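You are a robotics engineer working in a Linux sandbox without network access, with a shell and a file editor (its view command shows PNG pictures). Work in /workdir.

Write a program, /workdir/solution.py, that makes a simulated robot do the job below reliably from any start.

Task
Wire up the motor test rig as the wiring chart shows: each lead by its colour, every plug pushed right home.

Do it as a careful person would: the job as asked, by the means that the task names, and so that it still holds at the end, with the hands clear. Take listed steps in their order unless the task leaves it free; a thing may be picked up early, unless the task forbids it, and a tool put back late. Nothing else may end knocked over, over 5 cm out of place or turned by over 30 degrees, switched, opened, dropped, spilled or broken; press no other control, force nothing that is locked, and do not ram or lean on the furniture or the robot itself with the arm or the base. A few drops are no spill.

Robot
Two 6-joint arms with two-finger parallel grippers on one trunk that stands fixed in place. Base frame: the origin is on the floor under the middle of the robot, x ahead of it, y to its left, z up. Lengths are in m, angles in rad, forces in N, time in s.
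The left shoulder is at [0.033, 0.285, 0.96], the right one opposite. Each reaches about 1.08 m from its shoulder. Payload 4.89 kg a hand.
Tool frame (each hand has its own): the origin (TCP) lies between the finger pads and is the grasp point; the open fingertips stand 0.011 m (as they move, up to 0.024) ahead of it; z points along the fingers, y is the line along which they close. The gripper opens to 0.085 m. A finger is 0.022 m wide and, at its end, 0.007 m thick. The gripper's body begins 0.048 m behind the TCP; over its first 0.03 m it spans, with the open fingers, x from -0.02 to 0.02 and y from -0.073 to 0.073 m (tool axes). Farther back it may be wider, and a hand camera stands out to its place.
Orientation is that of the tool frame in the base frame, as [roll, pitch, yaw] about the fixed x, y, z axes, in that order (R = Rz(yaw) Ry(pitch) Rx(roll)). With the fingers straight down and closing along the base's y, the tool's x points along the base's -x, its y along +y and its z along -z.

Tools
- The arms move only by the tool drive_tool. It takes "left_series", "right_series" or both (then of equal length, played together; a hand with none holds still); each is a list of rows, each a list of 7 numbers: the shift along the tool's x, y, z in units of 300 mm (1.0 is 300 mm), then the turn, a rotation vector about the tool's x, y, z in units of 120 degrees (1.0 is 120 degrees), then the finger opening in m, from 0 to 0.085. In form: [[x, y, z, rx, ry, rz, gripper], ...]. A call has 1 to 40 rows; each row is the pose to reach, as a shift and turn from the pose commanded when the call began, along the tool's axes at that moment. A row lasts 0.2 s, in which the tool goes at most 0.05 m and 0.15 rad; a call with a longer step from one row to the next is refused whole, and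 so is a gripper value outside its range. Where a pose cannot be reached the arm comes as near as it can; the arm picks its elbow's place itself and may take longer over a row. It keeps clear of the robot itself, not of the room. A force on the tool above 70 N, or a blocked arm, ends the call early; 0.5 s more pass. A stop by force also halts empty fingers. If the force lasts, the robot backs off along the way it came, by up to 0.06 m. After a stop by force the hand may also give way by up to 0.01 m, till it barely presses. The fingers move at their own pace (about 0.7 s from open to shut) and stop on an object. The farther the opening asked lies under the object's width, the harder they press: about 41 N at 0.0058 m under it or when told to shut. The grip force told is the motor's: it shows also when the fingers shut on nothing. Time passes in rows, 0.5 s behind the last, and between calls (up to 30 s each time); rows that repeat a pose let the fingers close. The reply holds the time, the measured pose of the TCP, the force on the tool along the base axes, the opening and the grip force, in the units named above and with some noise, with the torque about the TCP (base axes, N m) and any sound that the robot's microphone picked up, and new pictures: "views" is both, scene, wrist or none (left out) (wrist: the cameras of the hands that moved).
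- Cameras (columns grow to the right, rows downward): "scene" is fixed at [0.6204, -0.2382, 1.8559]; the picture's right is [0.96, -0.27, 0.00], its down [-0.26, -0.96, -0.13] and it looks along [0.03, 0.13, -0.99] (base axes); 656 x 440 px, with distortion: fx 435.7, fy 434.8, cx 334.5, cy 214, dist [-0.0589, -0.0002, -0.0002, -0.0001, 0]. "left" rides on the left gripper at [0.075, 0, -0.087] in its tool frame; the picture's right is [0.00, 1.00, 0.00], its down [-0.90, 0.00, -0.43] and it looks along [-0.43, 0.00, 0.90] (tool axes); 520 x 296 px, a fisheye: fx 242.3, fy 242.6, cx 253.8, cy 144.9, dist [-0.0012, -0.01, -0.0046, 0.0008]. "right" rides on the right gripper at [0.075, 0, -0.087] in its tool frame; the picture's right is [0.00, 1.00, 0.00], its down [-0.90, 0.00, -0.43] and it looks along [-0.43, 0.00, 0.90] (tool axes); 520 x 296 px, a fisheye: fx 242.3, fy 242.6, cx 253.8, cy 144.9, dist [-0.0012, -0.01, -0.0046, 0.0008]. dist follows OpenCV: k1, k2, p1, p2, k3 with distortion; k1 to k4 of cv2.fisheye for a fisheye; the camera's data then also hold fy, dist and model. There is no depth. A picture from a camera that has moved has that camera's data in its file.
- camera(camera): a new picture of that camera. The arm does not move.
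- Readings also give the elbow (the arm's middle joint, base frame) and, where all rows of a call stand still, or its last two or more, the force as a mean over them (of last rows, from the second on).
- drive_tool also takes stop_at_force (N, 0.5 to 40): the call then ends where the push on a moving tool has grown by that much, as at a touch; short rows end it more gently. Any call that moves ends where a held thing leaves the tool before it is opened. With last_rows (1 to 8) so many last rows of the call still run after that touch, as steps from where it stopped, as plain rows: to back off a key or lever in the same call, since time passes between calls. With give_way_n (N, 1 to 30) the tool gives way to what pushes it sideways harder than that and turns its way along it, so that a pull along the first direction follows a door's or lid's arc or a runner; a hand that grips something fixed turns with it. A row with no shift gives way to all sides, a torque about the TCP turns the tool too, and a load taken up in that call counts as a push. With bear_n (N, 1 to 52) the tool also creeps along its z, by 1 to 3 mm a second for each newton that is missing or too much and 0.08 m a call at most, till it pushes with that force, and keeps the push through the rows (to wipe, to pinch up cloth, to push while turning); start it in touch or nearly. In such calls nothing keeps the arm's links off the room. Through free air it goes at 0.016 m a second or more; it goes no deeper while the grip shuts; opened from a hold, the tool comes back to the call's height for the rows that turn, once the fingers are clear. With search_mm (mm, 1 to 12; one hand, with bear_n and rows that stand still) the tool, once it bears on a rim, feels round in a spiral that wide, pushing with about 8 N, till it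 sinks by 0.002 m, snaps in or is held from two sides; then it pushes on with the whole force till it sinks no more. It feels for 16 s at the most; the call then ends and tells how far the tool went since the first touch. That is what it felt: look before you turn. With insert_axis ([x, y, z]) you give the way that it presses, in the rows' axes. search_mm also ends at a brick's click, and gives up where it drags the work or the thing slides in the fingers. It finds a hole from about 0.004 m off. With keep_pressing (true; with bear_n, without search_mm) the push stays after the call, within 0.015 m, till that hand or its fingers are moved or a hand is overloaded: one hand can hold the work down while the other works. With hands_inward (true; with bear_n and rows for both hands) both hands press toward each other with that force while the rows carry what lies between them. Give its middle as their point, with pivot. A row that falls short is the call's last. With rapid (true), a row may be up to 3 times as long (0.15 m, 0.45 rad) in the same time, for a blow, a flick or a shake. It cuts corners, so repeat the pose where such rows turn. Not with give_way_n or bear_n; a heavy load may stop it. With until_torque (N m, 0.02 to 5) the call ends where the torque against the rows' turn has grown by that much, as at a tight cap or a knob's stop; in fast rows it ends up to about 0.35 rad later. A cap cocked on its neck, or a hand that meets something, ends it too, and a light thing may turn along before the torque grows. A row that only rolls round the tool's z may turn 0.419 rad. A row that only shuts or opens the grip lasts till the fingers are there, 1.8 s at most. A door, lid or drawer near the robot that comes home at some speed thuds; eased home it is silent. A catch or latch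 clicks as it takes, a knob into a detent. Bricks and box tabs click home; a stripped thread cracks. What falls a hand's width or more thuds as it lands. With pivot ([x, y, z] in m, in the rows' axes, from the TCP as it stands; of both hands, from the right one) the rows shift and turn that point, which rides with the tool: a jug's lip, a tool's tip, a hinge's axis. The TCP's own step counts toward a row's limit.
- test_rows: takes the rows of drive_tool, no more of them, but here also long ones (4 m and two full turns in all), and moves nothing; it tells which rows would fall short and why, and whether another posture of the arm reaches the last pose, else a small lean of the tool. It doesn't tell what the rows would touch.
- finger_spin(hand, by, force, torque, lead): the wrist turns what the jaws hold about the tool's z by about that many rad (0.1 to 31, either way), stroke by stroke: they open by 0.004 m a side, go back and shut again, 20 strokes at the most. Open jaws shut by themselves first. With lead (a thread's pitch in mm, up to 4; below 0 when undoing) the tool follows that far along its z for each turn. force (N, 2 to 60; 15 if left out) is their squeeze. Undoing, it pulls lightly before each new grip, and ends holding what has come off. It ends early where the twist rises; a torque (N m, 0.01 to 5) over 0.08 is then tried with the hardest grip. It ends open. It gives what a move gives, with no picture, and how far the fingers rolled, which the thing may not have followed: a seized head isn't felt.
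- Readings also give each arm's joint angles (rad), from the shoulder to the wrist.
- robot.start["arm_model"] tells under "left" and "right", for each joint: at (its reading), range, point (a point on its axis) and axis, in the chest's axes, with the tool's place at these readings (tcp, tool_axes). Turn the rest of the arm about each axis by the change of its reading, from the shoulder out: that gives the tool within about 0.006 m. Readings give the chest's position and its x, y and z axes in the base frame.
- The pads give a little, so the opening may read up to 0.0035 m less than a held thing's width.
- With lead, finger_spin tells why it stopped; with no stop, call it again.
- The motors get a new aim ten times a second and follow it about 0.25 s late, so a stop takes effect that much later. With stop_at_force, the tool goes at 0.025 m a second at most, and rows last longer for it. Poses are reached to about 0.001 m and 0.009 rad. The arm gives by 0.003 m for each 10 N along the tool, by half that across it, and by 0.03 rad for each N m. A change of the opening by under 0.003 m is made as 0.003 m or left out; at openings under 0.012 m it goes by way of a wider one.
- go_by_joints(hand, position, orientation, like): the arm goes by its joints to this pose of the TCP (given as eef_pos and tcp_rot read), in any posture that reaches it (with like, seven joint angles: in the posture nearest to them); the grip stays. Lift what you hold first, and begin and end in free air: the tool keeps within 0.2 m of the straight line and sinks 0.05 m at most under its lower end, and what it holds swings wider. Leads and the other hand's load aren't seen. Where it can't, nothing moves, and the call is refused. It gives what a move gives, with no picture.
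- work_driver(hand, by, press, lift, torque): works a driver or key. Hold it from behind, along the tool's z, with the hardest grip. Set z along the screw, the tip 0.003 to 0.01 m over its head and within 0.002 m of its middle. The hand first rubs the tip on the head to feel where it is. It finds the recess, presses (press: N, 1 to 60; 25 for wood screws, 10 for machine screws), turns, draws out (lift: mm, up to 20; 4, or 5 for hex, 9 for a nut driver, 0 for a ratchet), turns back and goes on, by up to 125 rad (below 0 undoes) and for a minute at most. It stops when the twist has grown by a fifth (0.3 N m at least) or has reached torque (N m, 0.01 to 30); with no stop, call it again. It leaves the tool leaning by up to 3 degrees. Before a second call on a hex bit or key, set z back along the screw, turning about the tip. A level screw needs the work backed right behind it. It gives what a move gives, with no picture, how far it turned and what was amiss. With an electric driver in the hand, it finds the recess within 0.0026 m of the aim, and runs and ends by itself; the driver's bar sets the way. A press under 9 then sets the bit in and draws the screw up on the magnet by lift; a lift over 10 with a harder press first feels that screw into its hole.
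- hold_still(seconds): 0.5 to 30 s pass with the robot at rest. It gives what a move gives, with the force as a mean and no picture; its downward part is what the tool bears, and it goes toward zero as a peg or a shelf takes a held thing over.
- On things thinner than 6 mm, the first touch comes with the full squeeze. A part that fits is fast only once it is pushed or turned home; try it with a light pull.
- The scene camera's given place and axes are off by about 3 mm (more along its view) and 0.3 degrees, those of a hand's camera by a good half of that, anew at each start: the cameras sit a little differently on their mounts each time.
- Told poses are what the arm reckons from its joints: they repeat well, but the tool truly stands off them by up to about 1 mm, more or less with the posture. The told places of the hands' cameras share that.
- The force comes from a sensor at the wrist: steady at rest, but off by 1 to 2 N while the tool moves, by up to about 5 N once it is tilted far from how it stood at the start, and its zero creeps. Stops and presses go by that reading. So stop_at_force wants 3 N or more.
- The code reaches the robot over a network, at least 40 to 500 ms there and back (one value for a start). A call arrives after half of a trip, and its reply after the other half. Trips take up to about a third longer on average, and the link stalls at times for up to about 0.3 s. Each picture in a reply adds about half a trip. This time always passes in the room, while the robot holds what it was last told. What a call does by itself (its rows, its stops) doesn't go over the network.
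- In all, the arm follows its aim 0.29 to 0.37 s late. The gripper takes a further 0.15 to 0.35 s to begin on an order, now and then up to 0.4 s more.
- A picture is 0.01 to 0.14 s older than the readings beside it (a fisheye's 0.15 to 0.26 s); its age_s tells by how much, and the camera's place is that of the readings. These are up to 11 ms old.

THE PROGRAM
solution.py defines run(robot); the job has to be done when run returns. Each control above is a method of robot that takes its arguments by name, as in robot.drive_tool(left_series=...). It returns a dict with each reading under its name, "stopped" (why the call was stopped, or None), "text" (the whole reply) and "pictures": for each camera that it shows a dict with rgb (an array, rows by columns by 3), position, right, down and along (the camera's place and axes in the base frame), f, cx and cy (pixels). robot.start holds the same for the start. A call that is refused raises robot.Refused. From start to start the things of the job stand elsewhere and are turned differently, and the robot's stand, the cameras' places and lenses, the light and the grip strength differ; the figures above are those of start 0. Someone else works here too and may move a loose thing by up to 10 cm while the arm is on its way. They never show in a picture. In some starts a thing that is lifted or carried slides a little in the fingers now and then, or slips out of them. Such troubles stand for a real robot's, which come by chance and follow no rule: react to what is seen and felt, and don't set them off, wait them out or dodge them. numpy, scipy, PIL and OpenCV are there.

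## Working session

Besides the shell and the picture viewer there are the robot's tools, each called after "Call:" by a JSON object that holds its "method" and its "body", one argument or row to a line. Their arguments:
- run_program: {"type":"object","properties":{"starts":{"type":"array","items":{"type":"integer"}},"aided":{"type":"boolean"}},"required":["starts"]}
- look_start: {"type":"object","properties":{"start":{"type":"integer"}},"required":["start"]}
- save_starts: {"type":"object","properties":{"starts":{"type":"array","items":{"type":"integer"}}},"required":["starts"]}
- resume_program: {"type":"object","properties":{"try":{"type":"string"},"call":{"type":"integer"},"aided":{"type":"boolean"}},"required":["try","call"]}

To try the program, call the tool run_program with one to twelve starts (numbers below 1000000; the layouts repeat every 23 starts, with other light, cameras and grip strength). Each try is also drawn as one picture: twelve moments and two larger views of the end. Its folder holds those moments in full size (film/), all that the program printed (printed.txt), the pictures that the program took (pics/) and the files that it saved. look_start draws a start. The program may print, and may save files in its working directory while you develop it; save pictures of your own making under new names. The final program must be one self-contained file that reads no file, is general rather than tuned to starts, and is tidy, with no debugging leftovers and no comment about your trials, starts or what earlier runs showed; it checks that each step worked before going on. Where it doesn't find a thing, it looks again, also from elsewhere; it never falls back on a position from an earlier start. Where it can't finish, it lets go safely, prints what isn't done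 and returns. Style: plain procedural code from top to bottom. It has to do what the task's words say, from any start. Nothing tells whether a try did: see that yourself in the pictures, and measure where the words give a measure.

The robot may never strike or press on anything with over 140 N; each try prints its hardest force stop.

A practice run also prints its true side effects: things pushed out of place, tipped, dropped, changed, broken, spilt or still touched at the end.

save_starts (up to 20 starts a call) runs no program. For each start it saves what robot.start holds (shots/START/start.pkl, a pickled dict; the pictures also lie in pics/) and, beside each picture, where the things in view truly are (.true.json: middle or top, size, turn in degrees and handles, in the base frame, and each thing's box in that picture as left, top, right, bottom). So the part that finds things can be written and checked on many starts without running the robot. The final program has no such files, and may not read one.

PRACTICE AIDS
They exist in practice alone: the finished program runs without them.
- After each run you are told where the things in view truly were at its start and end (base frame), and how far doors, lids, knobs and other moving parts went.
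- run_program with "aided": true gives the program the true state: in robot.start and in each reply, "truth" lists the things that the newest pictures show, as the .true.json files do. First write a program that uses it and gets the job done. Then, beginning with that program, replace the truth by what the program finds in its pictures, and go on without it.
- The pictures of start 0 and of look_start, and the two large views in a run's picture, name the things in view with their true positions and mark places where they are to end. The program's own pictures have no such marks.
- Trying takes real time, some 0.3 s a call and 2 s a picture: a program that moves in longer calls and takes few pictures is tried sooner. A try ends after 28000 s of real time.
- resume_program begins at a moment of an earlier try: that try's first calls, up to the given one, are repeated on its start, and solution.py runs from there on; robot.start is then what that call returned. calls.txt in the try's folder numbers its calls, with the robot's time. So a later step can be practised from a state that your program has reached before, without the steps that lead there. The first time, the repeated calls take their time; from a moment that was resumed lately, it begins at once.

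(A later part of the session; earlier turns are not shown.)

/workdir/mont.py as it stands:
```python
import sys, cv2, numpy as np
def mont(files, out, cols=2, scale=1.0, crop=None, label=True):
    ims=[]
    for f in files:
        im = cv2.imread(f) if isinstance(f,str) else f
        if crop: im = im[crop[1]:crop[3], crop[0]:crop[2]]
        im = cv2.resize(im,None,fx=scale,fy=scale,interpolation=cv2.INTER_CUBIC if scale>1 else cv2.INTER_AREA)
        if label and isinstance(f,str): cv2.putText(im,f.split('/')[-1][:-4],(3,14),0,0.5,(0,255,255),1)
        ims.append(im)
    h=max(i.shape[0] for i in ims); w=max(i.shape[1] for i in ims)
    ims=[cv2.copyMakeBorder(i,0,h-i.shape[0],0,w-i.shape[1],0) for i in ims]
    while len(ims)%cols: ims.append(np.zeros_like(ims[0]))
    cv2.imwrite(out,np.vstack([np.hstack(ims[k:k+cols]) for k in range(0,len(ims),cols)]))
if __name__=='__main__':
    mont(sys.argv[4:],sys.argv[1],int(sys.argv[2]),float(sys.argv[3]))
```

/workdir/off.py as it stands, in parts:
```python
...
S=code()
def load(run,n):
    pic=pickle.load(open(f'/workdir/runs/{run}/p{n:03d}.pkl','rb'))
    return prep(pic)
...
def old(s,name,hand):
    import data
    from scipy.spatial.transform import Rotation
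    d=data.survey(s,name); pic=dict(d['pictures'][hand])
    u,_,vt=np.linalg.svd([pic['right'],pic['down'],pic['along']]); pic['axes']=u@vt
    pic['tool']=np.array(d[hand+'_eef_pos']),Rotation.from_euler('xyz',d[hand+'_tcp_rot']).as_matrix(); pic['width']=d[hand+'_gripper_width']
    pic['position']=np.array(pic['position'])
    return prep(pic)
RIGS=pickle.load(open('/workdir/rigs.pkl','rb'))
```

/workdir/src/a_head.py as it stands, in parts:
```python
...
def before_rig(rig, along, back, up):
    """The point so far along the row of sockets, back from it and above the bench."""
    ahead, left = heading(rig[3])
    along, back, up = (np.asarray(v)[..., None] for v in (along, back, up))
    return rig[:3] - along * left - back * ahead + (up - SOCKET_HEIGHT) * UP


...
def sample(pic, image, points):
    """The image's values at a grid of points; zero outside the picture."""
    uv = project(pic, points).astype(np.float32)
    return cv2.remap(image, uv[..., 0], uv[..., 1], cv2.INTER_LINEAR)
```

```bash
cd /workdir && ls runs | tail -8 && cat off.py pv.py && cat t16.py && sed -n 1,400p runs/009*/log.txt | grep -v '^      c' | cut -c1-220
```

```text
007_start18
007_start19
007_start20
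007_start21
007_start22
007_start23
008_start5
009_start5
"""offline helpers: load saved pictures into the form look() gives"""
import pickle, importlib.util, numpy as np, cv2, glob, types
def code():
    src=''.join(open(f).read() for f in sorted(glob.glob('/workdir/src/[a-y]_*.py')))
    m=types.ModuleType('S'); exec(compile(src,'S','exec'),m.__dict__); return m
S=code()
def load(run,n):
    pic=pickle.load(open(f'/workdir/runs/{run}/p{n:03d}.pkl','rb'))
    return prep(pic)
def prep(pic):
    rgb=pic['rgb'].astype(np.float32)+4
    rows,columns=rgb.shape[:2]
    pic['log']=np.log(rgb/np.median(rgb[:int(0.57*rows),columns//6:-columns//6].reshape(-1,3),axis=0))
    pic['clear']=S.past_the_fingers(pic)
    return pic
def truths(pic,colour=None):
    out=[]
    for t in pic['truth']:
        if t['name'].endswith('plug') and (colour is None or t['name'].startswith(colour)):
            yaw=np.radians(t.get('yaw',0)+90)
            out.append((t['name'].split()[0],np.r_[np.array(t['centre'])-0.009*S.axes_of(yaw)[:,0],S.wrap(yaw),0],t))
    return out
def zoom(pic,p,r=45,k=6):
    u,v=S.project(pic,p).round().astype(int)
    im=cv2.copyMakeBorder(pic['rgb'][...,::-1].copy(),200,200,200,200,0)[v-r+200:v+r+200,u-r+200:u+r+200]
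    return cv2.resize(im,None,fx=k,fy=k,interpolation=cv2.INTER_CUBIC),(lambda uv:((uv-[u-r,v-r]+0.5)*k).round().astype(np.int32))
def draw(im,f,pic,plug,col=(255,0,255)):
    A=S.axes_of(*plug[3:])
    for part in (S.BODY,S.SLEEVE):
        cv2.polylines(im,[cv2.convexHull(f(S.project(pic,plug[:3]+part@A.T)))],True,col,1)
    cv2.polylines(im,[f(S.project(pic,plug[:3]+np.outer([.016,.036],A[:,0])))],False,col,1)
def old(s,name,hand):
    import data
    from scipy.spatial.transform import Rotation
    d=data.survey(s,name); pic=dict(d['pictures'][hand])
    u,_,vt=np.linalg.svd([pic['right'],pic['down'],pic['along']]); pic['axes']=u@vt
    pic['tool']=np.array(d[hand+'_eef_pos']),Rotation.from_euler('xyz',d[hand+'_tcp_rot']).as_matrix(); pic['width']=d[hand+'_gripper_width']
    pic['position']=np.array(pic['position'])
    return prep(pic)
RIGS=pickle.load(open('/workdir/rigs.pkl','rb'))
import sys, pickle, cv2, numpy as np
from mont import mont
def load(run, n):
    return pickle.load(open(f'/workdir/runs/{run}/p{n:03d}.pkl','rb'))
if __name__=='__main__':
    run=sys.argv[1]; cols=int(sys.argv[2]); sc=float(sys.argv[3])
    ims=[]
    for n in sys.argv[4:]:
        im=load(run,int(n))['rgb'][...,::-1].copy()
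        cv2.putText(im,n,(3,14),0,0.5,(0,255,255),1); ims.append(im)
    mont(ims,'/workdir/tmp/pv.png',cols,sc)
from off import *
import types
from mont import mont
np.set_printoptions(precision=3,suppress=True,linewidth=200)
st=pickle.load(open('shots/5/start.pkl','rb'))
w=types.SimpleNamespace(robot=types.SimpleNamespace(start=st),now=st)
from scipy.spatial.transform import Rotation
def ik(hand,pose):
    model=st['arm_model'][hand]; joints=np.array(model['at']); low,high=np.array(model['range']).T
    for _ in range(80):
        p,R,J=S.arm_pose(w,hand,joints)
        e=np.r_[pose[0]-p,Rotation.from_matrix(pose[1]@R.T).as_rotvec()]
        if np.abs(e).max()<1e-3: break
        c=J.T@np.linalg.solve(J@J.T+1e-4*np.eye(6),e); joints=np.clip(joints+c*min(1,.3/np.abs(c).max()),low,high)
    R,t=np.eye(3),np.array(st['chest position']); P=[]
    turns=Rotation.from_rotvec(np.array(model['axis'])*(joints-model['at'])[:,None]).as_matrix()
    for point,turn in zip(np.array(model['point']),turns):
        P.append(R@point+t); t,R=t+R@(point-turn@point),R@turn
    return joints,np.array(P)
if __name__=='__main__':
  for p,yaw,lean in (((0.607,-0.446,1.055),0,0),((0.802,-0.422,0.875),.28,.25),((0.821,-0.42,0.777),.28,.25),((0.818,-0.409,0.77),.28,.25),((0.8,-0.415,0.768),.4,.25),((0.777,-0.416,0.77),.4,.25),((0.82,-0.465,0.768),-1.14,.1),((0.838,-0.351,.813),0,.25)):
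    j,P=ik('right',(np.array(p),S.tool_axes(yaw,lean))); print(p,yaw,P[3],P[4],P[5],j[3].round(2))
  ims=[]
  for s in range(1,24):
    pic=old(s,'top','right'); rig=RIGS[s]
    a,b=np.meshgrid(np.arange(0.6,1.0,0.002),np.arange(-0.05,0.35,0.002))
    g=S.before_rig(rig,a,b,0*a)
    im=S.sample(pic,pic['rgb'][...,::-1].copy(),g)
    prof=np.median(S.sample(pic,pic['log'].mean(2),g)[20:160],axis=0)
    k=np.argmin(np.convolve(prof,[-.25,-.25,0,0,1,0,0,-.25,-.25],'same')[60:170])+60
    print(s,round(rig[1],3),'edge s',a[0,k].round(3),'y',(rig[1]-a[0,k]).round(3))
    cv2.putText(im,f'{s} {rig[1]:.2f}',(3,14),0,0.5,(0,255,255),1); ims.append(im)
  mont(ims,'tmp/a.png',8)
rig {'left': array([ 0.86074287,  0.24783735,  0.79279144, -0.00112183]), 'right': array([ 0.86192549,  0.24758928,  0.79283192, -0.00041824])} {'left': array([ 0.00220506,  0.0021427 , -0.00423355]), 'right': array([ 0.
ROUND 0 socket 9 missing set() {'black': 2, 'green': 2, 'yellow': 2, 'red': 2, 'blue': 2}
  p009 high r green [ 0.772 -0.273  0.747 -0.311 -0.001] ov 0.95 err [ 0.2 -0.1  0.4  0.2 -0.1]
way (0.25, np.float64(0.0)) 0
  p010 down r green [ 0.772 -0.273  0.748 -0.31  -0.001] ov 0.95 err [ 0.1  0.2  1.   0.2 -0. ]
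off [-0.0001  0.0003 -0.    ] False
take held
  p011 front r green [ 0.816 -0.351  0.793 -0.005 -0.002] ov 0.95 err [ 0.9  0.1  0.7 -0.3 -0.1] held-err [-0.1 -0.1  0.8  0.1  0.1]
push 0.007 10 True depth 5.8 [-4.7 -1.2  0.2]
      TEXT ['heard: snap']
push 0.03 28 False depth 18.6 [-4.  -1.5 -0.3]
  p012 gap -0.0006165685129824565 r green [ 0.845 -0.351  0.793 -0.     0.   ] ov 0.00 err [-0.3 -0.4  0.7 -0.   1. ]
ROUND 1 socket 8 missing set() {'black': 2, 'green': 1, 'yellow': 2, 'red': 2, 'blue': 2}
  p015 high r black [ 0.796 -0.114  0.747  0.198 -0.001] ov 0.88 err [-0.  -0.9  0.4  0.3 -0. ]
way (0.25, np.float64(0.0)) 0
  p016 down r black [ 0.795 -0.113  0.748  0.201 -0.001] ov 0.73 err [-0.9 -0.3  1.   0.5 -0.1]
off [-0.0009  0.0006 -0.    ] False
take held
  p017 front r black [ 0.816 -0.297  0.793 -0.016 -0.008] ov 0.83 err [ 1.1 -0.3  0.8 -0.9 -0.5] held-err [-0.  -0.1  1.1 -0.1 -0.1]
push 0.007 10 True depth 5.3 [-3.7  0.4 -0.6]
      TEXT ['heard: snap']
push 0.03 28 False depth 18.4 [-2.6 -0.1 -0.8]
  p018 gap -0.0008227524392835153 r black [ 0.845 -0.297  0.793 -0.     0.   ] ov 0.00 err [-0.3 -0.4  0.7 -0.   1. ]
ROUND 2 socket 5 missing set() {'black': 1, 'green': 1, 'yellow': 2, 'red': 2, 'blue': 2}
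  p021 high r yellow [ 0.769  0.027  0.748  0.608 -0.001] ov 0.95 err [-0.4 -0.7  0.7 -0.2 -0.1]
way (0.25, np.float64(0.0)) 0
  p022 down r yellow [ 0.768  0.027  0.748  0.619 -0.001] ov 0.90 err [-1.2  0.   1.   0.5 -0. ]
off [-0.0008  0.0007  0.    ] False
take held
  p023 front r yellow [ 0.816 -0.102  0.793 -0.01   0.001] ov 0.96 err [ 0.4  0.2  1.2 -0.5  0. ] held-err [-1.   0.1  1.3 -0.2  0.1]
push 0.007 10 True depth 5.5 [-5.7  0.1 -0.8]
      TEXT ['heard: snap']
push 0.03 28 False depth 17.6 [-1.3 -0.1 -1.6]
  p024 gap 0.0009475480107084058 r yellow [ 0.845 -0.102  0.793 -0.     0.   ] ov 0.00 err [-0.2 -0.4  0.7 -0.   1. ]
ROUND 3 socket 0 missing set() {'black': 1, 'green': 1, 'yellow': 1, 'red': 2, 'blue': 2}
  p027 high l yellow [ 0.751  0.1    0.748  0.896 -0.   ] ov 0.95 err [-0.3 -0.5  1.2 -0.7 -0. ]
way (0.25, np.float64(0.0)) 0
  p028 down l yellow [0.75  0.099 0.748 0.903 0.   ] ov 0.90 err [-1.6 -0.9  1.  -0.3  0. ]
off [-0.0014 -0.0004  0.    ] False
take held
  p029 front l yellow [ 0.816  0.248  0.792 -0.002  0.002] ov 0.91 err [ 0.9 -0.3  1.5 -0.1  0.1] held-err [-1.1 -0.2  1.2 -0.2 -0.3]
push 0.007 10 True depth 6.1 [-5.8  2.1  2.2]
      TEXT ['heard: snap']
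push 0.03 28 False depth 18.4 [-2.2  2.3 -0.5]
  p030 gap 0.00031388719642661683 l yellow [ 0.844  0.248  0.793 -0.001  0.   ] ov 0.00 err [-1.3 -0.1  0.6 -0.1  1. ]
ROUND 4 socket 2 missing set() {'green': 1, 'blue': 2, 'black': 1, 'red': 2}
  p033 high l red [ 0.678  0.247  0.748  0.051 -0.   ] ov 0.95 err [-1.4 -0.6  0.8 -0.1 -0. ]
way (0.25, np.float64(0.02)) 6
  p034 down l red [ 0.678  0.247  0.748  0.049 -0.001] ov 0.96 err [-1.5 -0.3  1.  -0.2 -0. ]
off [-0.0001  0.0004 -0.    ] False
take held
  p035 front l red [ 0.815  0.1    0.793 -0.011 -0.005] ov 0.94 err [-0.3  0.1  0.6 -0.6 -0.3] held-err [-1.6  0.3  0.7 -0.2 -0.2]
push 0.007 10 True depth 6.0 [-5.2  2.6  0.9]
      TEXT ['heard: snap']
push 0.03 28 False depth 19.5 [-1.6  2.  -0.5]
  p036 gap -0.00011389155820397054 l red [ 0.844  0.101  0.793 -0.001  0.   ] ov 0.00 err [-1.4 -0.1  0.6 -0.1  1. ]
ROUND 5 socket 1 missing set() {'green': 1, 'blue': 2, 'black': 1, 'red': 1}
  p039 high l red [ 0.679  0.311  0.748  1.155 -0.   ] ov 0.94 err [-1.1  0.5  0.9  0.2 -0. ]
way (0.25, np.float64(0.028)) 51
  p040 down l red [ 0.68   0.31   0.748  1.156 -0.001] ov 0.92 err [-1.3 -0.3  1.   0.2 -0.1]
off [-0.0002 -0.0008 -0.    ] False
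take held
  p041 front l red [ 0.814  0.192  0.793 -0.002 -0.01 ] ov 0.95 err [-0.6 -0.1  0.9 -0.1 -0.5] held-err [-1.5 -0.   1.  -0.3 -0.3]
push 0.007 10 True depth 6.0 [-4.7  1.3  1.4]
      TEXT ['heard: snap']
push 0.03 28 False depth 18.8 [-3.2  1.5 -0.3]
  p042 gap -0.0004627497058044515 l red [ 0.844  0.192  0.793 -0.001  0.   ] ov 0.00 err [-1.3 -0.1  0.6 -0.1  1. ]
ROUND 6 socket 4 missing set() {'green': 1, 'blue': 2, 'black': 1}
  p045 high r green [ 0.797 -0.206  0.748  0.171 -0.   ] ov 0.95 err [ 0.4 -0.8  0.6 -0.2 -0. ]
way (0.25, np.float64(0.0)) 1
  p046 down r green [ 0.796 -0.206  0.748  0.172 -0.001] ov 0.94 err [-0.3 -0.2  1.  -0.1 -0. ]
off [-0.0006  0.0006 -0.    ] False
take held
  p047 front r green [ 0.815 -0.012  0.793 -0.001 -0.005] ov 0.96 err [ 0.4  0.2  0.9 -0.1 -0.3] held-err [-0.7  0.2  1.   0.3 -0.2]
push 0.007 10 True depth 5.6 [-4.5 -0.6 -0.2]
      TEXT ['heard: snap']
push 0.03 28 False depth 18.2 [-0.3  0.6 -1.1]
  p048 gap 0.0003585012178508942 r green [ 0.845 -0.011  0.793 -0.     0.   ] ov 0.00 err [-0.2 -0.4  0.7 -0.   1. ]
ROUND 7 socket 3 missing set() {'blue': 2, 'black': 1}
take blocked
tug left 0.0 [ 0.713 -0.058  0.748  0.821  0.   ] [ 0.644 -0.098  0.748]
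cord 0.0024
ROUND 8 socket 3 missing set() {'blue': 2, 'black': 1}
take blocked
tug left 0.0 [ 0.709 -0.072  0.748  0.212  0.   ] [ 0.64  -0.032  0.748]
cord 0.0032
ROUND 9 socket 3 missing set() {'blue': 2, 'black': 1}
  p055 high l black [ 0.713 -0.034  0.747  0.65  -0.002] ov 0.82 err [-0.5 -0.9  0.6  0.3 -2.1]
way (0.25, np.float64(0.0)) 28
  p056 down l black [ 0.713 -0.035  0.748  0.669  0.   ] ov 0.65 err [-1.2 -1.1  1.3  1.4 -2. ]
off [-0.0007 -0.0002 -0.    ] False
take held
  p057 front l black [0.815 0.045 0.794 0.007 0.002] ov 0.83 err [-0.2 -0.4  0.5  0.4  0.1] held-err [-1.1 -0.2  0.6 -0.1  0.2]
push 0.007 10 True depth 5.6 [-4.8  0.6  0.7]
      TEXT ['heard: snap']
push 0.03 28 False depth 19.0 [-1.  -0.8 -0.9]
  p058 gap -0.002627568377558877 l black [ 0.844  0.045  0.793 -0.001  0.   ] ov 0.00 err [-1.5 -0.1  0.8 -0.1  0. ]
ROUND 10 socket 6 missing set() {'blue': 2}
  p061 high r blue [ 0.813 -0.429  0.748  0.284  0.   ] ov 0.95 err [-0.6 -0.7  1.1  0.3  0. ]
way (0.25, np.float64(0.016)) 55
take missed
ROUND 11 socket 6 missing set() {'blue': 2}
  p064 high r blue [ 0.813 -0.429  0.748  0.291  0.   ] ov 0.95 err [-0.6 -0.5  1.2 -0.4  0. ]
way (0.25, np.float64(0.02)) 55
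  p065 down r blue [ 0.811 -0.417  0.748  0.388 -0.002] ov 0.95 err [-0.2 -0.4  0.9 -0.8 -0.1]
off [ 0.0014  0.0125 -0.0001] False
take missed
ROUND 12 socket 6 missing set() {'blue': 2}
  p068 high r blue [ 0.811 -0.417  0.748  0.399  0.   ] ov 0.95 err [-0.3 -0.8  1.1 -0.2  0. ]
way (0.25, np.float64(0.012)) 117
  p069 down r blue [ 0.81  -0.417  0.748  0.4   -0.001] ov 0.95 err [-0.5 -0.1  1.  -0.1 -0.1]
off [-0.0002  0.0007 -0.    ] False
take held
  p070 front r blue [ 0.816 -0.158  0.793  0.003  0.002] ov 0.92 err [ 0.4  0.2  1.2  0.1 -0.9] held-err [-1.  -0.2  1.2 -0.4 -0.9]
push 0.007 10 True depth 5.2 [-5.1 -0.2  0.4]
push 0.03 28 False depth 15.7 [-2.4 -0.8 -0.4]
  p071 gap 0.0023720498848260434 r blue [ 0.845 -0.158  0.793 -0.     0.   ] ov 0.00 err [ 2.8 -0.4  0.8 -0.   0. ]
push 0.03 28 False depth 16.4 [-2.2 -0.6  1.2]
  p072 gap 0.0022947035743895554 r blue [ 0.845 -0.158  0.793 -0.     0.   ] ov 0.00 err [ 2.8 -0.4  0.8 -0.   0. ]
push 0.03 28 False depth 14.9 [-6.5 -1.   0.4]
  p073 gap 0.003090446144504943 r blue [ 0.845 -0.158  0.793 -0.     0.   ] ov 0.00 err [ 3.8 -0.4  0.8 -0.   0. ]
ROUND 13 socket 7 missing set() {'blue': 1}
  p076 high r blue [ 0.82  -0.465  0.748 -1.141  0.   ] ov 0.94 err [-1.3  0.6  1.4 -0.4  0. ]
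way (0.1, np.float64(0.0)) 0
  p077 down r blue [ 0.82  -0.465  0.748 -1.142 -0.001] ov 0.94 err [-1.4  0.8  1.  -0.4 -0.1]
off [-0.0001  0.0002 -0.    ] False
take held
  p078 front r blue [ 0.816 -0.243  0.792 -0.003 -0.001] ov 0.97 err [ 0.2 -0.3  0.3 -0.2 -0. ] held-err [-0.7 -0.5  0.4  0.1  0.1]
push 0.007 10 True depth 5.7 [-4.8 -0.1  1.9]
      TEXT ['heard: snap']
push 0.03 28 False depth 18.3 [-2.1  0.2  0.8]
  p079 gap 0.0004750752056292343 r blue [ 0.845 -0.243  0.793 -0.     0.   ] ov 0.00 err [-0.3 -0.4  0.8 -0.   0. ]
real time 982
```

View /workdir/start0/pics/000_scene.png

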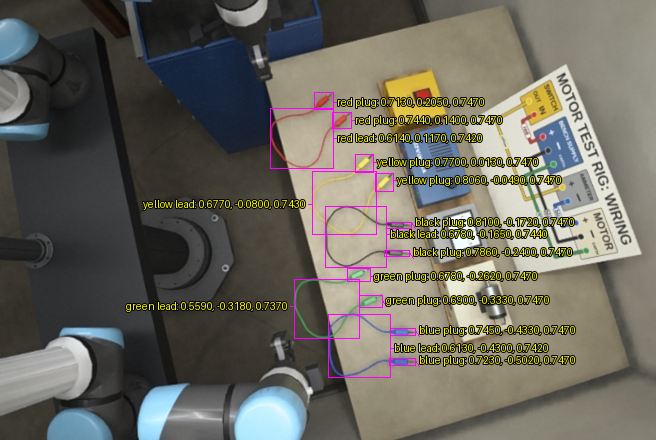

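```bash
cd /workdir && awk '/ROUND 12/,/ROUND 13/' runs/009_start5/log.txt | cut -c1-260; ls runs/009_start5 runs/009_start5/film | head -40; python3 pv.py 009_start5 2 1.4 69 70 71 79
```

```text
ROUND 12 socket 6 missing set() {'blue': 2}
      c202 t415.1 r [ 0.803 -0.416  0.871] e[0.5 4.6 3.1] r[-6. -6.  9.] F[1. 0. 0.] w0.0265 l [0.592 0.367 1.061] e[ 0.4 -1.   0.4] r[-4. -4. -1.] F[-1. -0. -0.] w0.0853 
  p068 high r blue [ 0.811 -0.417  0.748  0.399  0.   ] ov 0.95 err [-0.3 -0.8  1.1 -0.2  0. ]
way (0.25, np.float64(0.012)) 117
      c204 t417.1 r [ 0.804 -0.416  0.861] e[-10.4  -0.3  76.7] r[-3. -1. -4.] F[ 0. -1.  0.] w0.0265 stopped in row 3 (right hand): the arm was blocked (forearm on something outside); the com
      c205 t424.9 r [ 0.815 -0.414  0.77 ] e[0.7 1.3 1.9] r[-5. -3. -2.] F[-0. -0.  0.] w0.0265 
      c206 t426.8 r [ 0.8   -0.415  0.768] e[-3.4  5.4  0.3] r[-6. -3.  6.] F[ 3. -1.  0.] w0.0265 stopped in row 5 (right hand): the arm was blocked; the commanded pose is now the measured
  p069 down r blue [ 0.81  -0.417  0.748  0.4   -0.001] ov 0.95 err [-0.5 -0.1  1.  -0.1 -0.1]
off [-0.0002  0.0007 -0.    ] False
      c208 t429.7 r [ 0.801 -0.415  0.768] e[ 0.8  0.3 -0.4] r[ 2.  1. -2.] F[0. 0. 0.] w0.0140 
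take held
      c209 t431.3 r [ 0.777 -0.416  0.77 ] e[  6.5   4.9 -85.6] r[-2.  0.  2.] F[ 1. -0. -0.] w0.0140 stopped in row 4 (right hand): the arm was blocked (forearm on something outside); the com
      c210 t434.4 r [ 0.774 -0.159  0.853] e[-0.2 -0.8  0.3] r[2. 0. 2.] F[ 0. -0. -1.] w0.0140 
      c211 t436.7 r [ 0.807 -0.159  0.813] e[-0.3 -0.9  0. ] r[ 2. -1.  2.] F[ 0. -0. -0.] w0.0140 
      c212 t438.3 r [ 0.808 -0.159  0.813] e[ 0.7 -0.6  0.4] r[ 2. -1.  2.] F[ 0. -0. -0.] w0.0140 
      c213 t440.0 r [ 0.807 -0.158  0.813] e[0.2 0.2 0.2] r[ 2. -1. -6.] F[ 0. -1. -1.] w0.0140 
  p070 front r blue [ 0.816 -0.158  0.793  0.003  0.002] ov 0.92 err [ 0.4  0.2  1.2  0.1 -0.9] held-err [-1.  -0.2  1.2 -0.4 -0.9]
      c215 t444.7 r [ 0.824 -0.158  0.813] e[-1.5  0.6  0.4] r[ 2.  3. -6.] F[-5. -0.  0.] w0.0140 
push 0.007 10 True depth 5.2 [-5.1 -0.2  0.4]
      c216 t448.6 r [ 0.835 -0.158  0.812] e[-15.5   0.8  -0.4] r[ 2. 14. -7.] F[-2. -1. -0.] w0.0140 stopped in row 15 (right hand): the force on the tool changed by as much as was asked; the
push 0.03 28 False depth 15.7 [-2.4 -0.8 -0.4]
      c217 t450.7 r [ 0.836 -0.158  0.814] e[ 1.1 -0.7  1.1] r[ -3. -12.   0.] F[-1. -0. -1.] w0.0257 
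      c218 t453.0 r [ 0.834 -0.159  0.872] e[-0.4 -1.6 -0.2] r[-3. -8. -2.] F[-1. -3. -3.] w0.0257 
  p071 gap 0.0023720498848260434 r blue [ 0.845 -0.158  0.793 -0.     0.   ] ov 0.00 err [ 2.8 -0.4  0.8 -0.   0. ]
      c220 t455.3 r [ 0.834 -0.159  0.865] e[-0.1 -0.6  1.2] r[ -2. -14.   1.] F[-1. -1. -1.] w0.0257 
      c221 t456.9 r [ 0.835 -0.159  0.863] e[ 0.1 -0.3 -0.7] r[ 2. -1. -1.] F[-0. -1. -1.] w0.0257 
      c222 t458.6 r [ 0.835 -0.159  0.829] e[ 0.4 -0.3 -0.6] r[ 2. -1. -1.] F[ 0.  0. -0.] w0.0257 
      c223 t461.2 r [ 0.835 -0.159  0.813] e[ 0.2 -0.2 -0.6] r[ 2. -3. -1.] F[ 0. -0. -0.] w0.0259 
      c224 t463.7 r [ 0.834 -0.158  0.813] e[ 0.   0.3 -0.5] r[ 2. -1. -1.] F[ 1. -0. -0.] w0.0140 
      c225 t466.3 r [ 0.836 -0.158  0.814] e[-13.3   0.5  -0.2] r[ 2.  9. -1.] F[-2. -1.  1.] w0.0140 stopped in row 8 (right hand): the force on the tool changed by as much as was asked; the 
push 0.03 28 False depth 16.4 [-2.2 -0.6  1.2]
      c226 t468.3 r [ 0.837 -0.159  0.814] e[ 1.2 -0.7 -0.2] r[ -0. -11.   0.] F[-0. -0.  1.] w0.0257 
      c227 t470.4 r [ 0.836 -0.159  0.872] e[ 0.3 -1.3 -1.5] r[-1. -7. -2.] F[-1. -3. -2.] w0.0257 
  p072 gap 0.0022947035743895554 r blue [ 0.845 -0.158  0.793 -0.     0.   ] ov 0.00 err [ 2.8 -0.4  0.8 -0.   0. ]
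      c229 t472.7 r [ 0.835 -0.159  0.864] e[ 0.4 -0.8 -0.4] r[ -3. -10.   5.] F[-0. -0. -1.] w0.0257 
      c230 t474.4 r [ 0.834 -0.158  0.863] e[-0.2 -0.1 -0.8] r[ 1.  4. -5.] F[ 0. -0. -1.] w0.0257 
      c231 t476.1 r [ 0.834 -0.158  0.83 ] e[-0.3  0.8 -0.1] r[ 1.  4. -5.] F[ 0. -0.  0.] w0.0257 
      c232 t478.7 r [ 0.834 -0.158  0.814] e[-0.1  0.7 -0.2] r[ 1.  2. -5.] F[ 1. -0.  0.] w0.0257 
      c233 t481.6 r [ 0.834 -0.158  0.814] e[-0.2  0.6 -0.2] r[ 1.  2. -3.] F[ 1. -0.  0.] w0.0140 
      c234 t484.1 r [ 0.834 -0.158  0.814] e[-15.    0.8   0.2] r[-1. 18. -6.] F[-6. -1.  0.] w0.0140 stopped in row 8 (right hand): the force on the tool changed by as much as was asked; the 
push 0.03 28 False depth 14.9 [-6.5 -1.   0.4]
      c235 t486.6 r [ 0.834 -0.158  0.814] e[ 0.  -0.1  0.1] r[ 0.  1. -0.] F[0. 0. 0.] w0.0257 
      c236 t488.8 r [ 0.835 -0.159  0.873] e[ 0.6 -1.3 -1.2] r[  7. -11.  -3.] F[-1. -3. -2.] w0.0257 
  p073 gap 0.003090446144504943 r blue [ 0.845 -0.158  0.793 -0.     0.   ] ov 0.00 err [ 3.8 -0.4  0.8 -0.   0. ]
      c238 t491.1 r [ 0.835 -0.159  0.864] e[ 0.9 -0.9 -0.2] r[  5. -12.   0.] F[-0. -1. -1.] w0.0257 
      c239 t492.9 r [ 0.834 -0.158  0.864] e[ 0.5  0.3 -0.4] r[ 2. -3. -1.] F[-0. -1. -0.] w0.0257 
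      c240 t494.6 r [ 0.834 -0.158  0.83 ] e[0.7 0.3 0.4] r[ 2. -5.  0.] F[1. 0. 0.] w0.0257 
      c241 t497.2 r [ 0.834 -0.158  0.814] e[0.5 0.4 0.3] r[ 2. -5. -1.] F[ 0. -0. -0.] w0.0259 
      c242 t499.5 r [ 0.834 -0.158  0.814] e[0.4 0.4 0.3] r[ 2. -5. -1.] F[ 0. -0. -0.] w0.0140 
      c243 t501.6 r [ 0.834 -0.158  0.814] e[0.4 0.3 0.3] r[ 2. -5. -1.] F[ 0. -0. -0.] w0.0257 
      c244 t503.6 r [ 0.833 -0.159  0.874] e[-0.4 -0.7 -0.3] r[-1. -1. -3.] F[-1. -3. -3.] w0.0257 
      c245 t507.6 l [0.732 0.146 1.012] e[ 0.9 -1.5  1.4] r[-6. -4.  1.] F[ 0. -0. -0.] w0.0853 r [ 0.731 -0.252  1.011] e[-0.2  0.7 -0.1] r[-2. -6.  3.] F[0. 0. 0.] w0.0853 
ROUND 13 socket 7 missing set() {'blue': 1}
runs/009_start5:
calls.txt
film
film.png
log.txt
p001.pkl
p002.pkl
p003.pkl
p004.pkl
p005.pkl
p006.pkl
p007.pkl
p008.pkl
p009.pkl
p010.pkl
p011.pkl
p012.pkl
p013.pkl
p014.pkl
p015.pkl
p016.pkl
p017.pkl
p018.pkl
p019.pkl
p020.pkl
p021.pkl
p022.pkl
p023.pkl
p024.pkl
p025.pkl
p026.pkl
p027.pkl
p028.pkl
p029.pkl
p030.pkl
p031.pkl
p032.pkl
p033.pkl
p034.pkl
p035.pkl
```

View /workdir/tmp/pv.png

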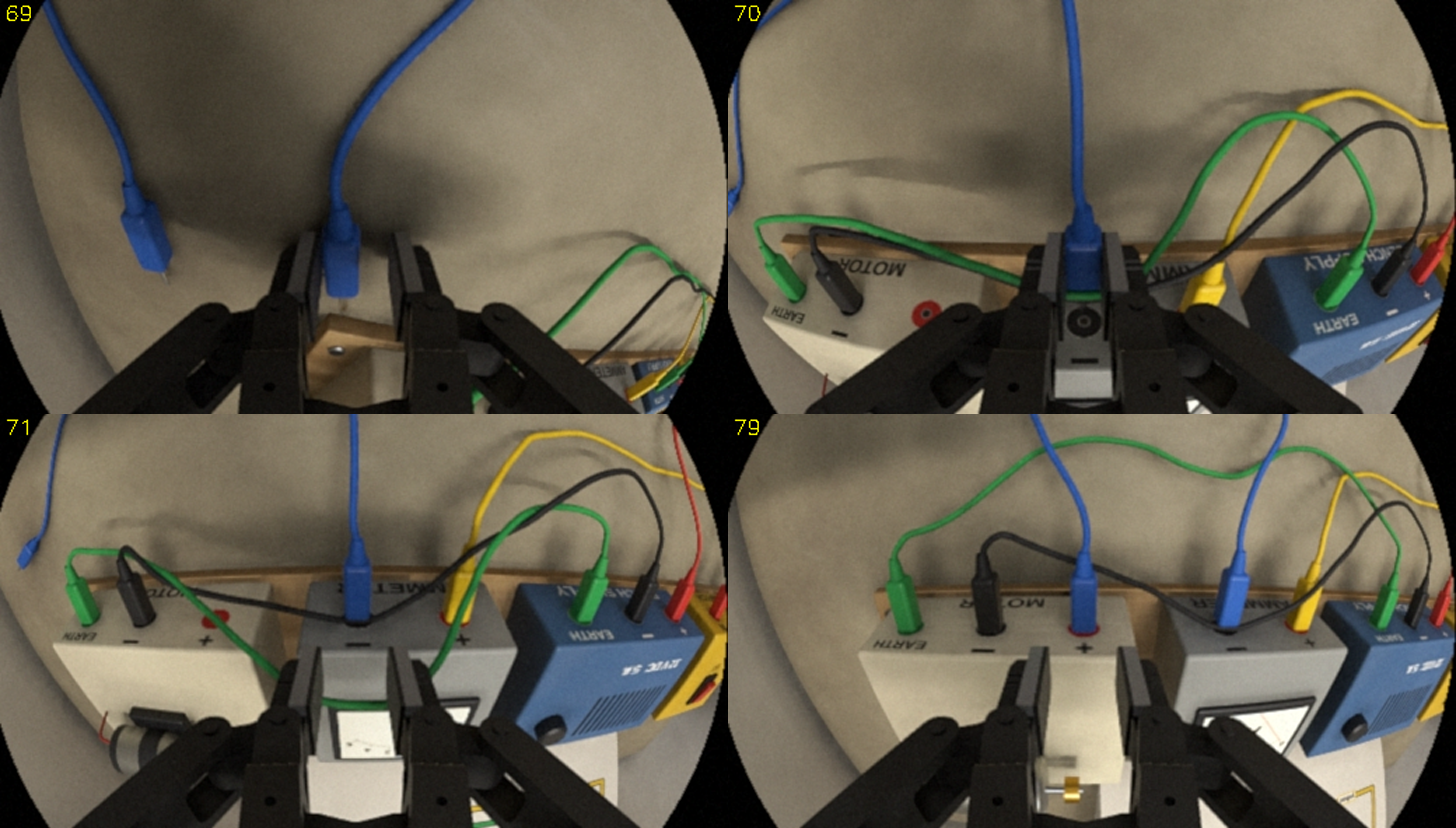

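```bash
cd /workdir && cat > t18.py <<'E'
from off import *
from mont import mont
ims=[]
for s,h in ((1,'left'),(1,'right'),(9,'left'),(9,'right')):
    p=old(s,'chart',h); ims.append(p['rgb'][...,::-1].copy()); print(s,h,p['position'].round(3),RIGS[s].round(3))
mont(ims,'tmp/a.png',2,1.5)
import json
t=json.load(open('shots/1/pics/'+[f for f in __import__('os').listdir('shots/1/pics') if 'scene' in f and 'true' in f][0]))
print([ (x['name']) for x in t] if isinstance(t,list) else t.keys())
E
python3 t18.py; cat data.py | head -40
```

```text
1 left [0.685 0.1   0.99 ] [ 0.862  0.246  0.792 -0.   ]
1 right [ 0.685 -0.25   0.99 ] [ 0.862  0.246  0.792 -0.   ]
9 left [0.685 0.1   0.989] [0.861 0.249 0.792 0.003]
9 right [ 0.685 -0.25   0.991] [0.861 0.249 0.792 0.003]
dict_keys(['time_s', 'things'])
import pickle, glob, json, numpy as np
def survey(s, n):
    d = glob.glob(f'/workdir/runs/00[567]_start{s}')[0]
    return pickle.load(open(f'{d}/{n}.pkl', 'rb'))
def plugs(s):
    th = {}
    for k in (s % 23, s % 23 + 23):
        for c in ['scene', 'left', 'right']:
            try: T = json.load(open(f'/workdir/shots/{k}/pics/000_{c}.true.json'))['things']
            except FileNotFoundError: continue
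            for t in T:
                if 'plug' in t['name']: th[(t['name'], round(t['centre'][0], 2), round(t['centre'][1], 2))] = t
    out = []
    for t in th.values():
        y = np.radians(t['yaw'] + 90); a = np.array([np.cos(y), np.sin(y), 0])
        out.append((t['name'].split()[0], np.array(t['centre']) - 0.009 * a, y))
    return out
```

View /workdir/tmp/a.png

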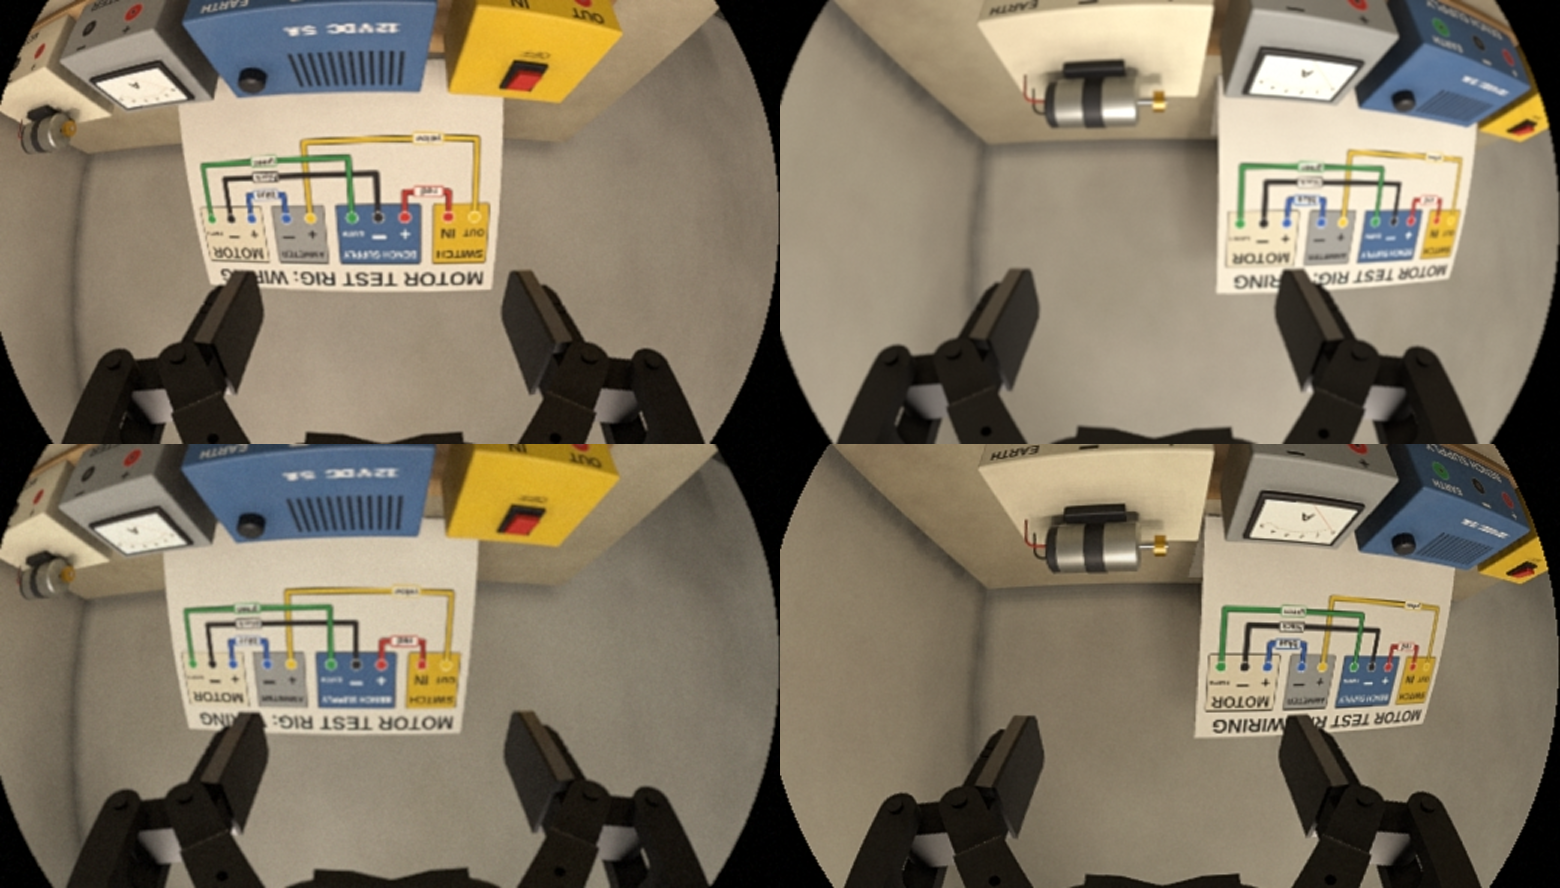

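```bash
cd /workdir && cat > t19.py <<'E'
from off import *
from mont import mont
from collections import Counter
from scipy.signal import find_peaks
import time
COLOURS=S.COLOURS
INKS = np.array([(0.15,0.8,0.75),(0.1,0.25,0.85),(1,1,1),(0.8,0.4,0.65),(0.8,0.55,0.05)])
INKS=INKS/np.linalg.norm(INKS,axis=1)[:,None]
acc={c:[] for c in COLOURS}
def read_chart(pic, rig, show=None):
    votes = Counter()
    along, up = np.meshgrid(np.arange(-0.1, 0.7, 0.001), np.arange(0.04, 0.26, 0.001))
    for slant in np.arange(-0.06, 0.061, 0.02):
        grid = S.before_rig(rig, along, -0.28, up + slant * (along - 0.3))
        sheet = cv2.GaussianBlur(S.sample(pic, np.exp(pic['log']), grid), (0, 0), 1)
        ink = 1 - sheet / (cv2.morphologyEx(sheet, cv2.MORPH_CLOSE, np.ones((1, 17))) + 1e-6)
        ink *= S.sample(pic, pic['clear'].astype(np.float32), grid)[..., None]
        if show is not None and abs(slant)<1e-6: show.append(np.vstack([(sheet[::-1,:,::-1]*200).clip(0,255),(255*(1-ink[::-1,:,::-1])).clip(0,255)]).astype(np.uint8))
        for row in ink:
            peaks = find_peaks(row.max(axis=1), height=0.25, distance=8)[0]
            wires = [COLOURS[k] for k in np.argmax(row[peaks] @ INKS.T, axis=1)]
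            if sorted(wires) == sorted(2 * COLOURS):
                votes[tuple(wires)] += 1
                for p,c in zip(peaks,wires): acc[c].append(row[p])
    return votes
TRUE=('yellow', 'red', 'red', 'black', 'green', 'yellow', 'blue', 'blue', 'black', 'green')
show=[]
for s in range(1,24):
    out=[]
    for h in ('left','right'):
        t=time.time(); v=read_chart(old(s,'chart',h),RIGS[s],show if s in (1,9) else None)
        out.append((v[TRUE],sum(v.values())-v[TRUE]))
    print(s,out,round(time.time()-t,2))
for c in acc: a=np.array(acc[c]); print(c,a.mean(0).round(2),np.percentile(a.max(1),[1,50]).round(2))
mont(show,'tmp/a.png',2,1)
E
python3 t19.py
```

```text
1 [(18, 0), (12, 0)] 0.22
2 [(3, 0), (40, 0)] 0.24
3 [(23, 0), (10, 0)] 0.24
4 [(28, 0), (23, 0)] 0.24
5 [(19, 0), (17, 0)] 0.23
6 [(17, 0), (25, 0)] 0.23
7 [(46, 0), (0, 0)] 0.22
8 [(28, 0), (4, 0)] 0.22
9 [(54, 0), (13, 0)] 0.23
10 [(26, 0), (8, 0)] 0.22
11 [(23, 0), (20, 0)] 0.22
12 [(18, 0), (13, 0)] 0.21
13 [(0, 1), (49, 0)] 0.21
14 [(5, 0), (22, 0)] 0.21
15 [(6, 0), (24, 0)] 0.21
16 [(24, 0), (52, 0)] 0.22
17 [(27, 0), (4, 0)] 0.22
18 [(19, 0), (10, 0)] 0.21
19 [(0, 0), (50, 0)] 0.21
20 [(21, 0), (8, 0)] 0.21
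21 [(8, 0), (11, 0)] 0.22
22 [(9, 0), (7, 0)] 0.21
23 [(1, 0), (32, 0)] 0.22
red [0.21 0.56 0.58] [0.37 0.61]
yellow [0.08 0.14 0.48] [0.27 0.49]
black [0.63 0.65 0.66] [0.45 0.67]
green [0.52 0.28 0.48] [0.28 0.54]
blue [0.56 0.45 0.16] [0.37 0.57]
```

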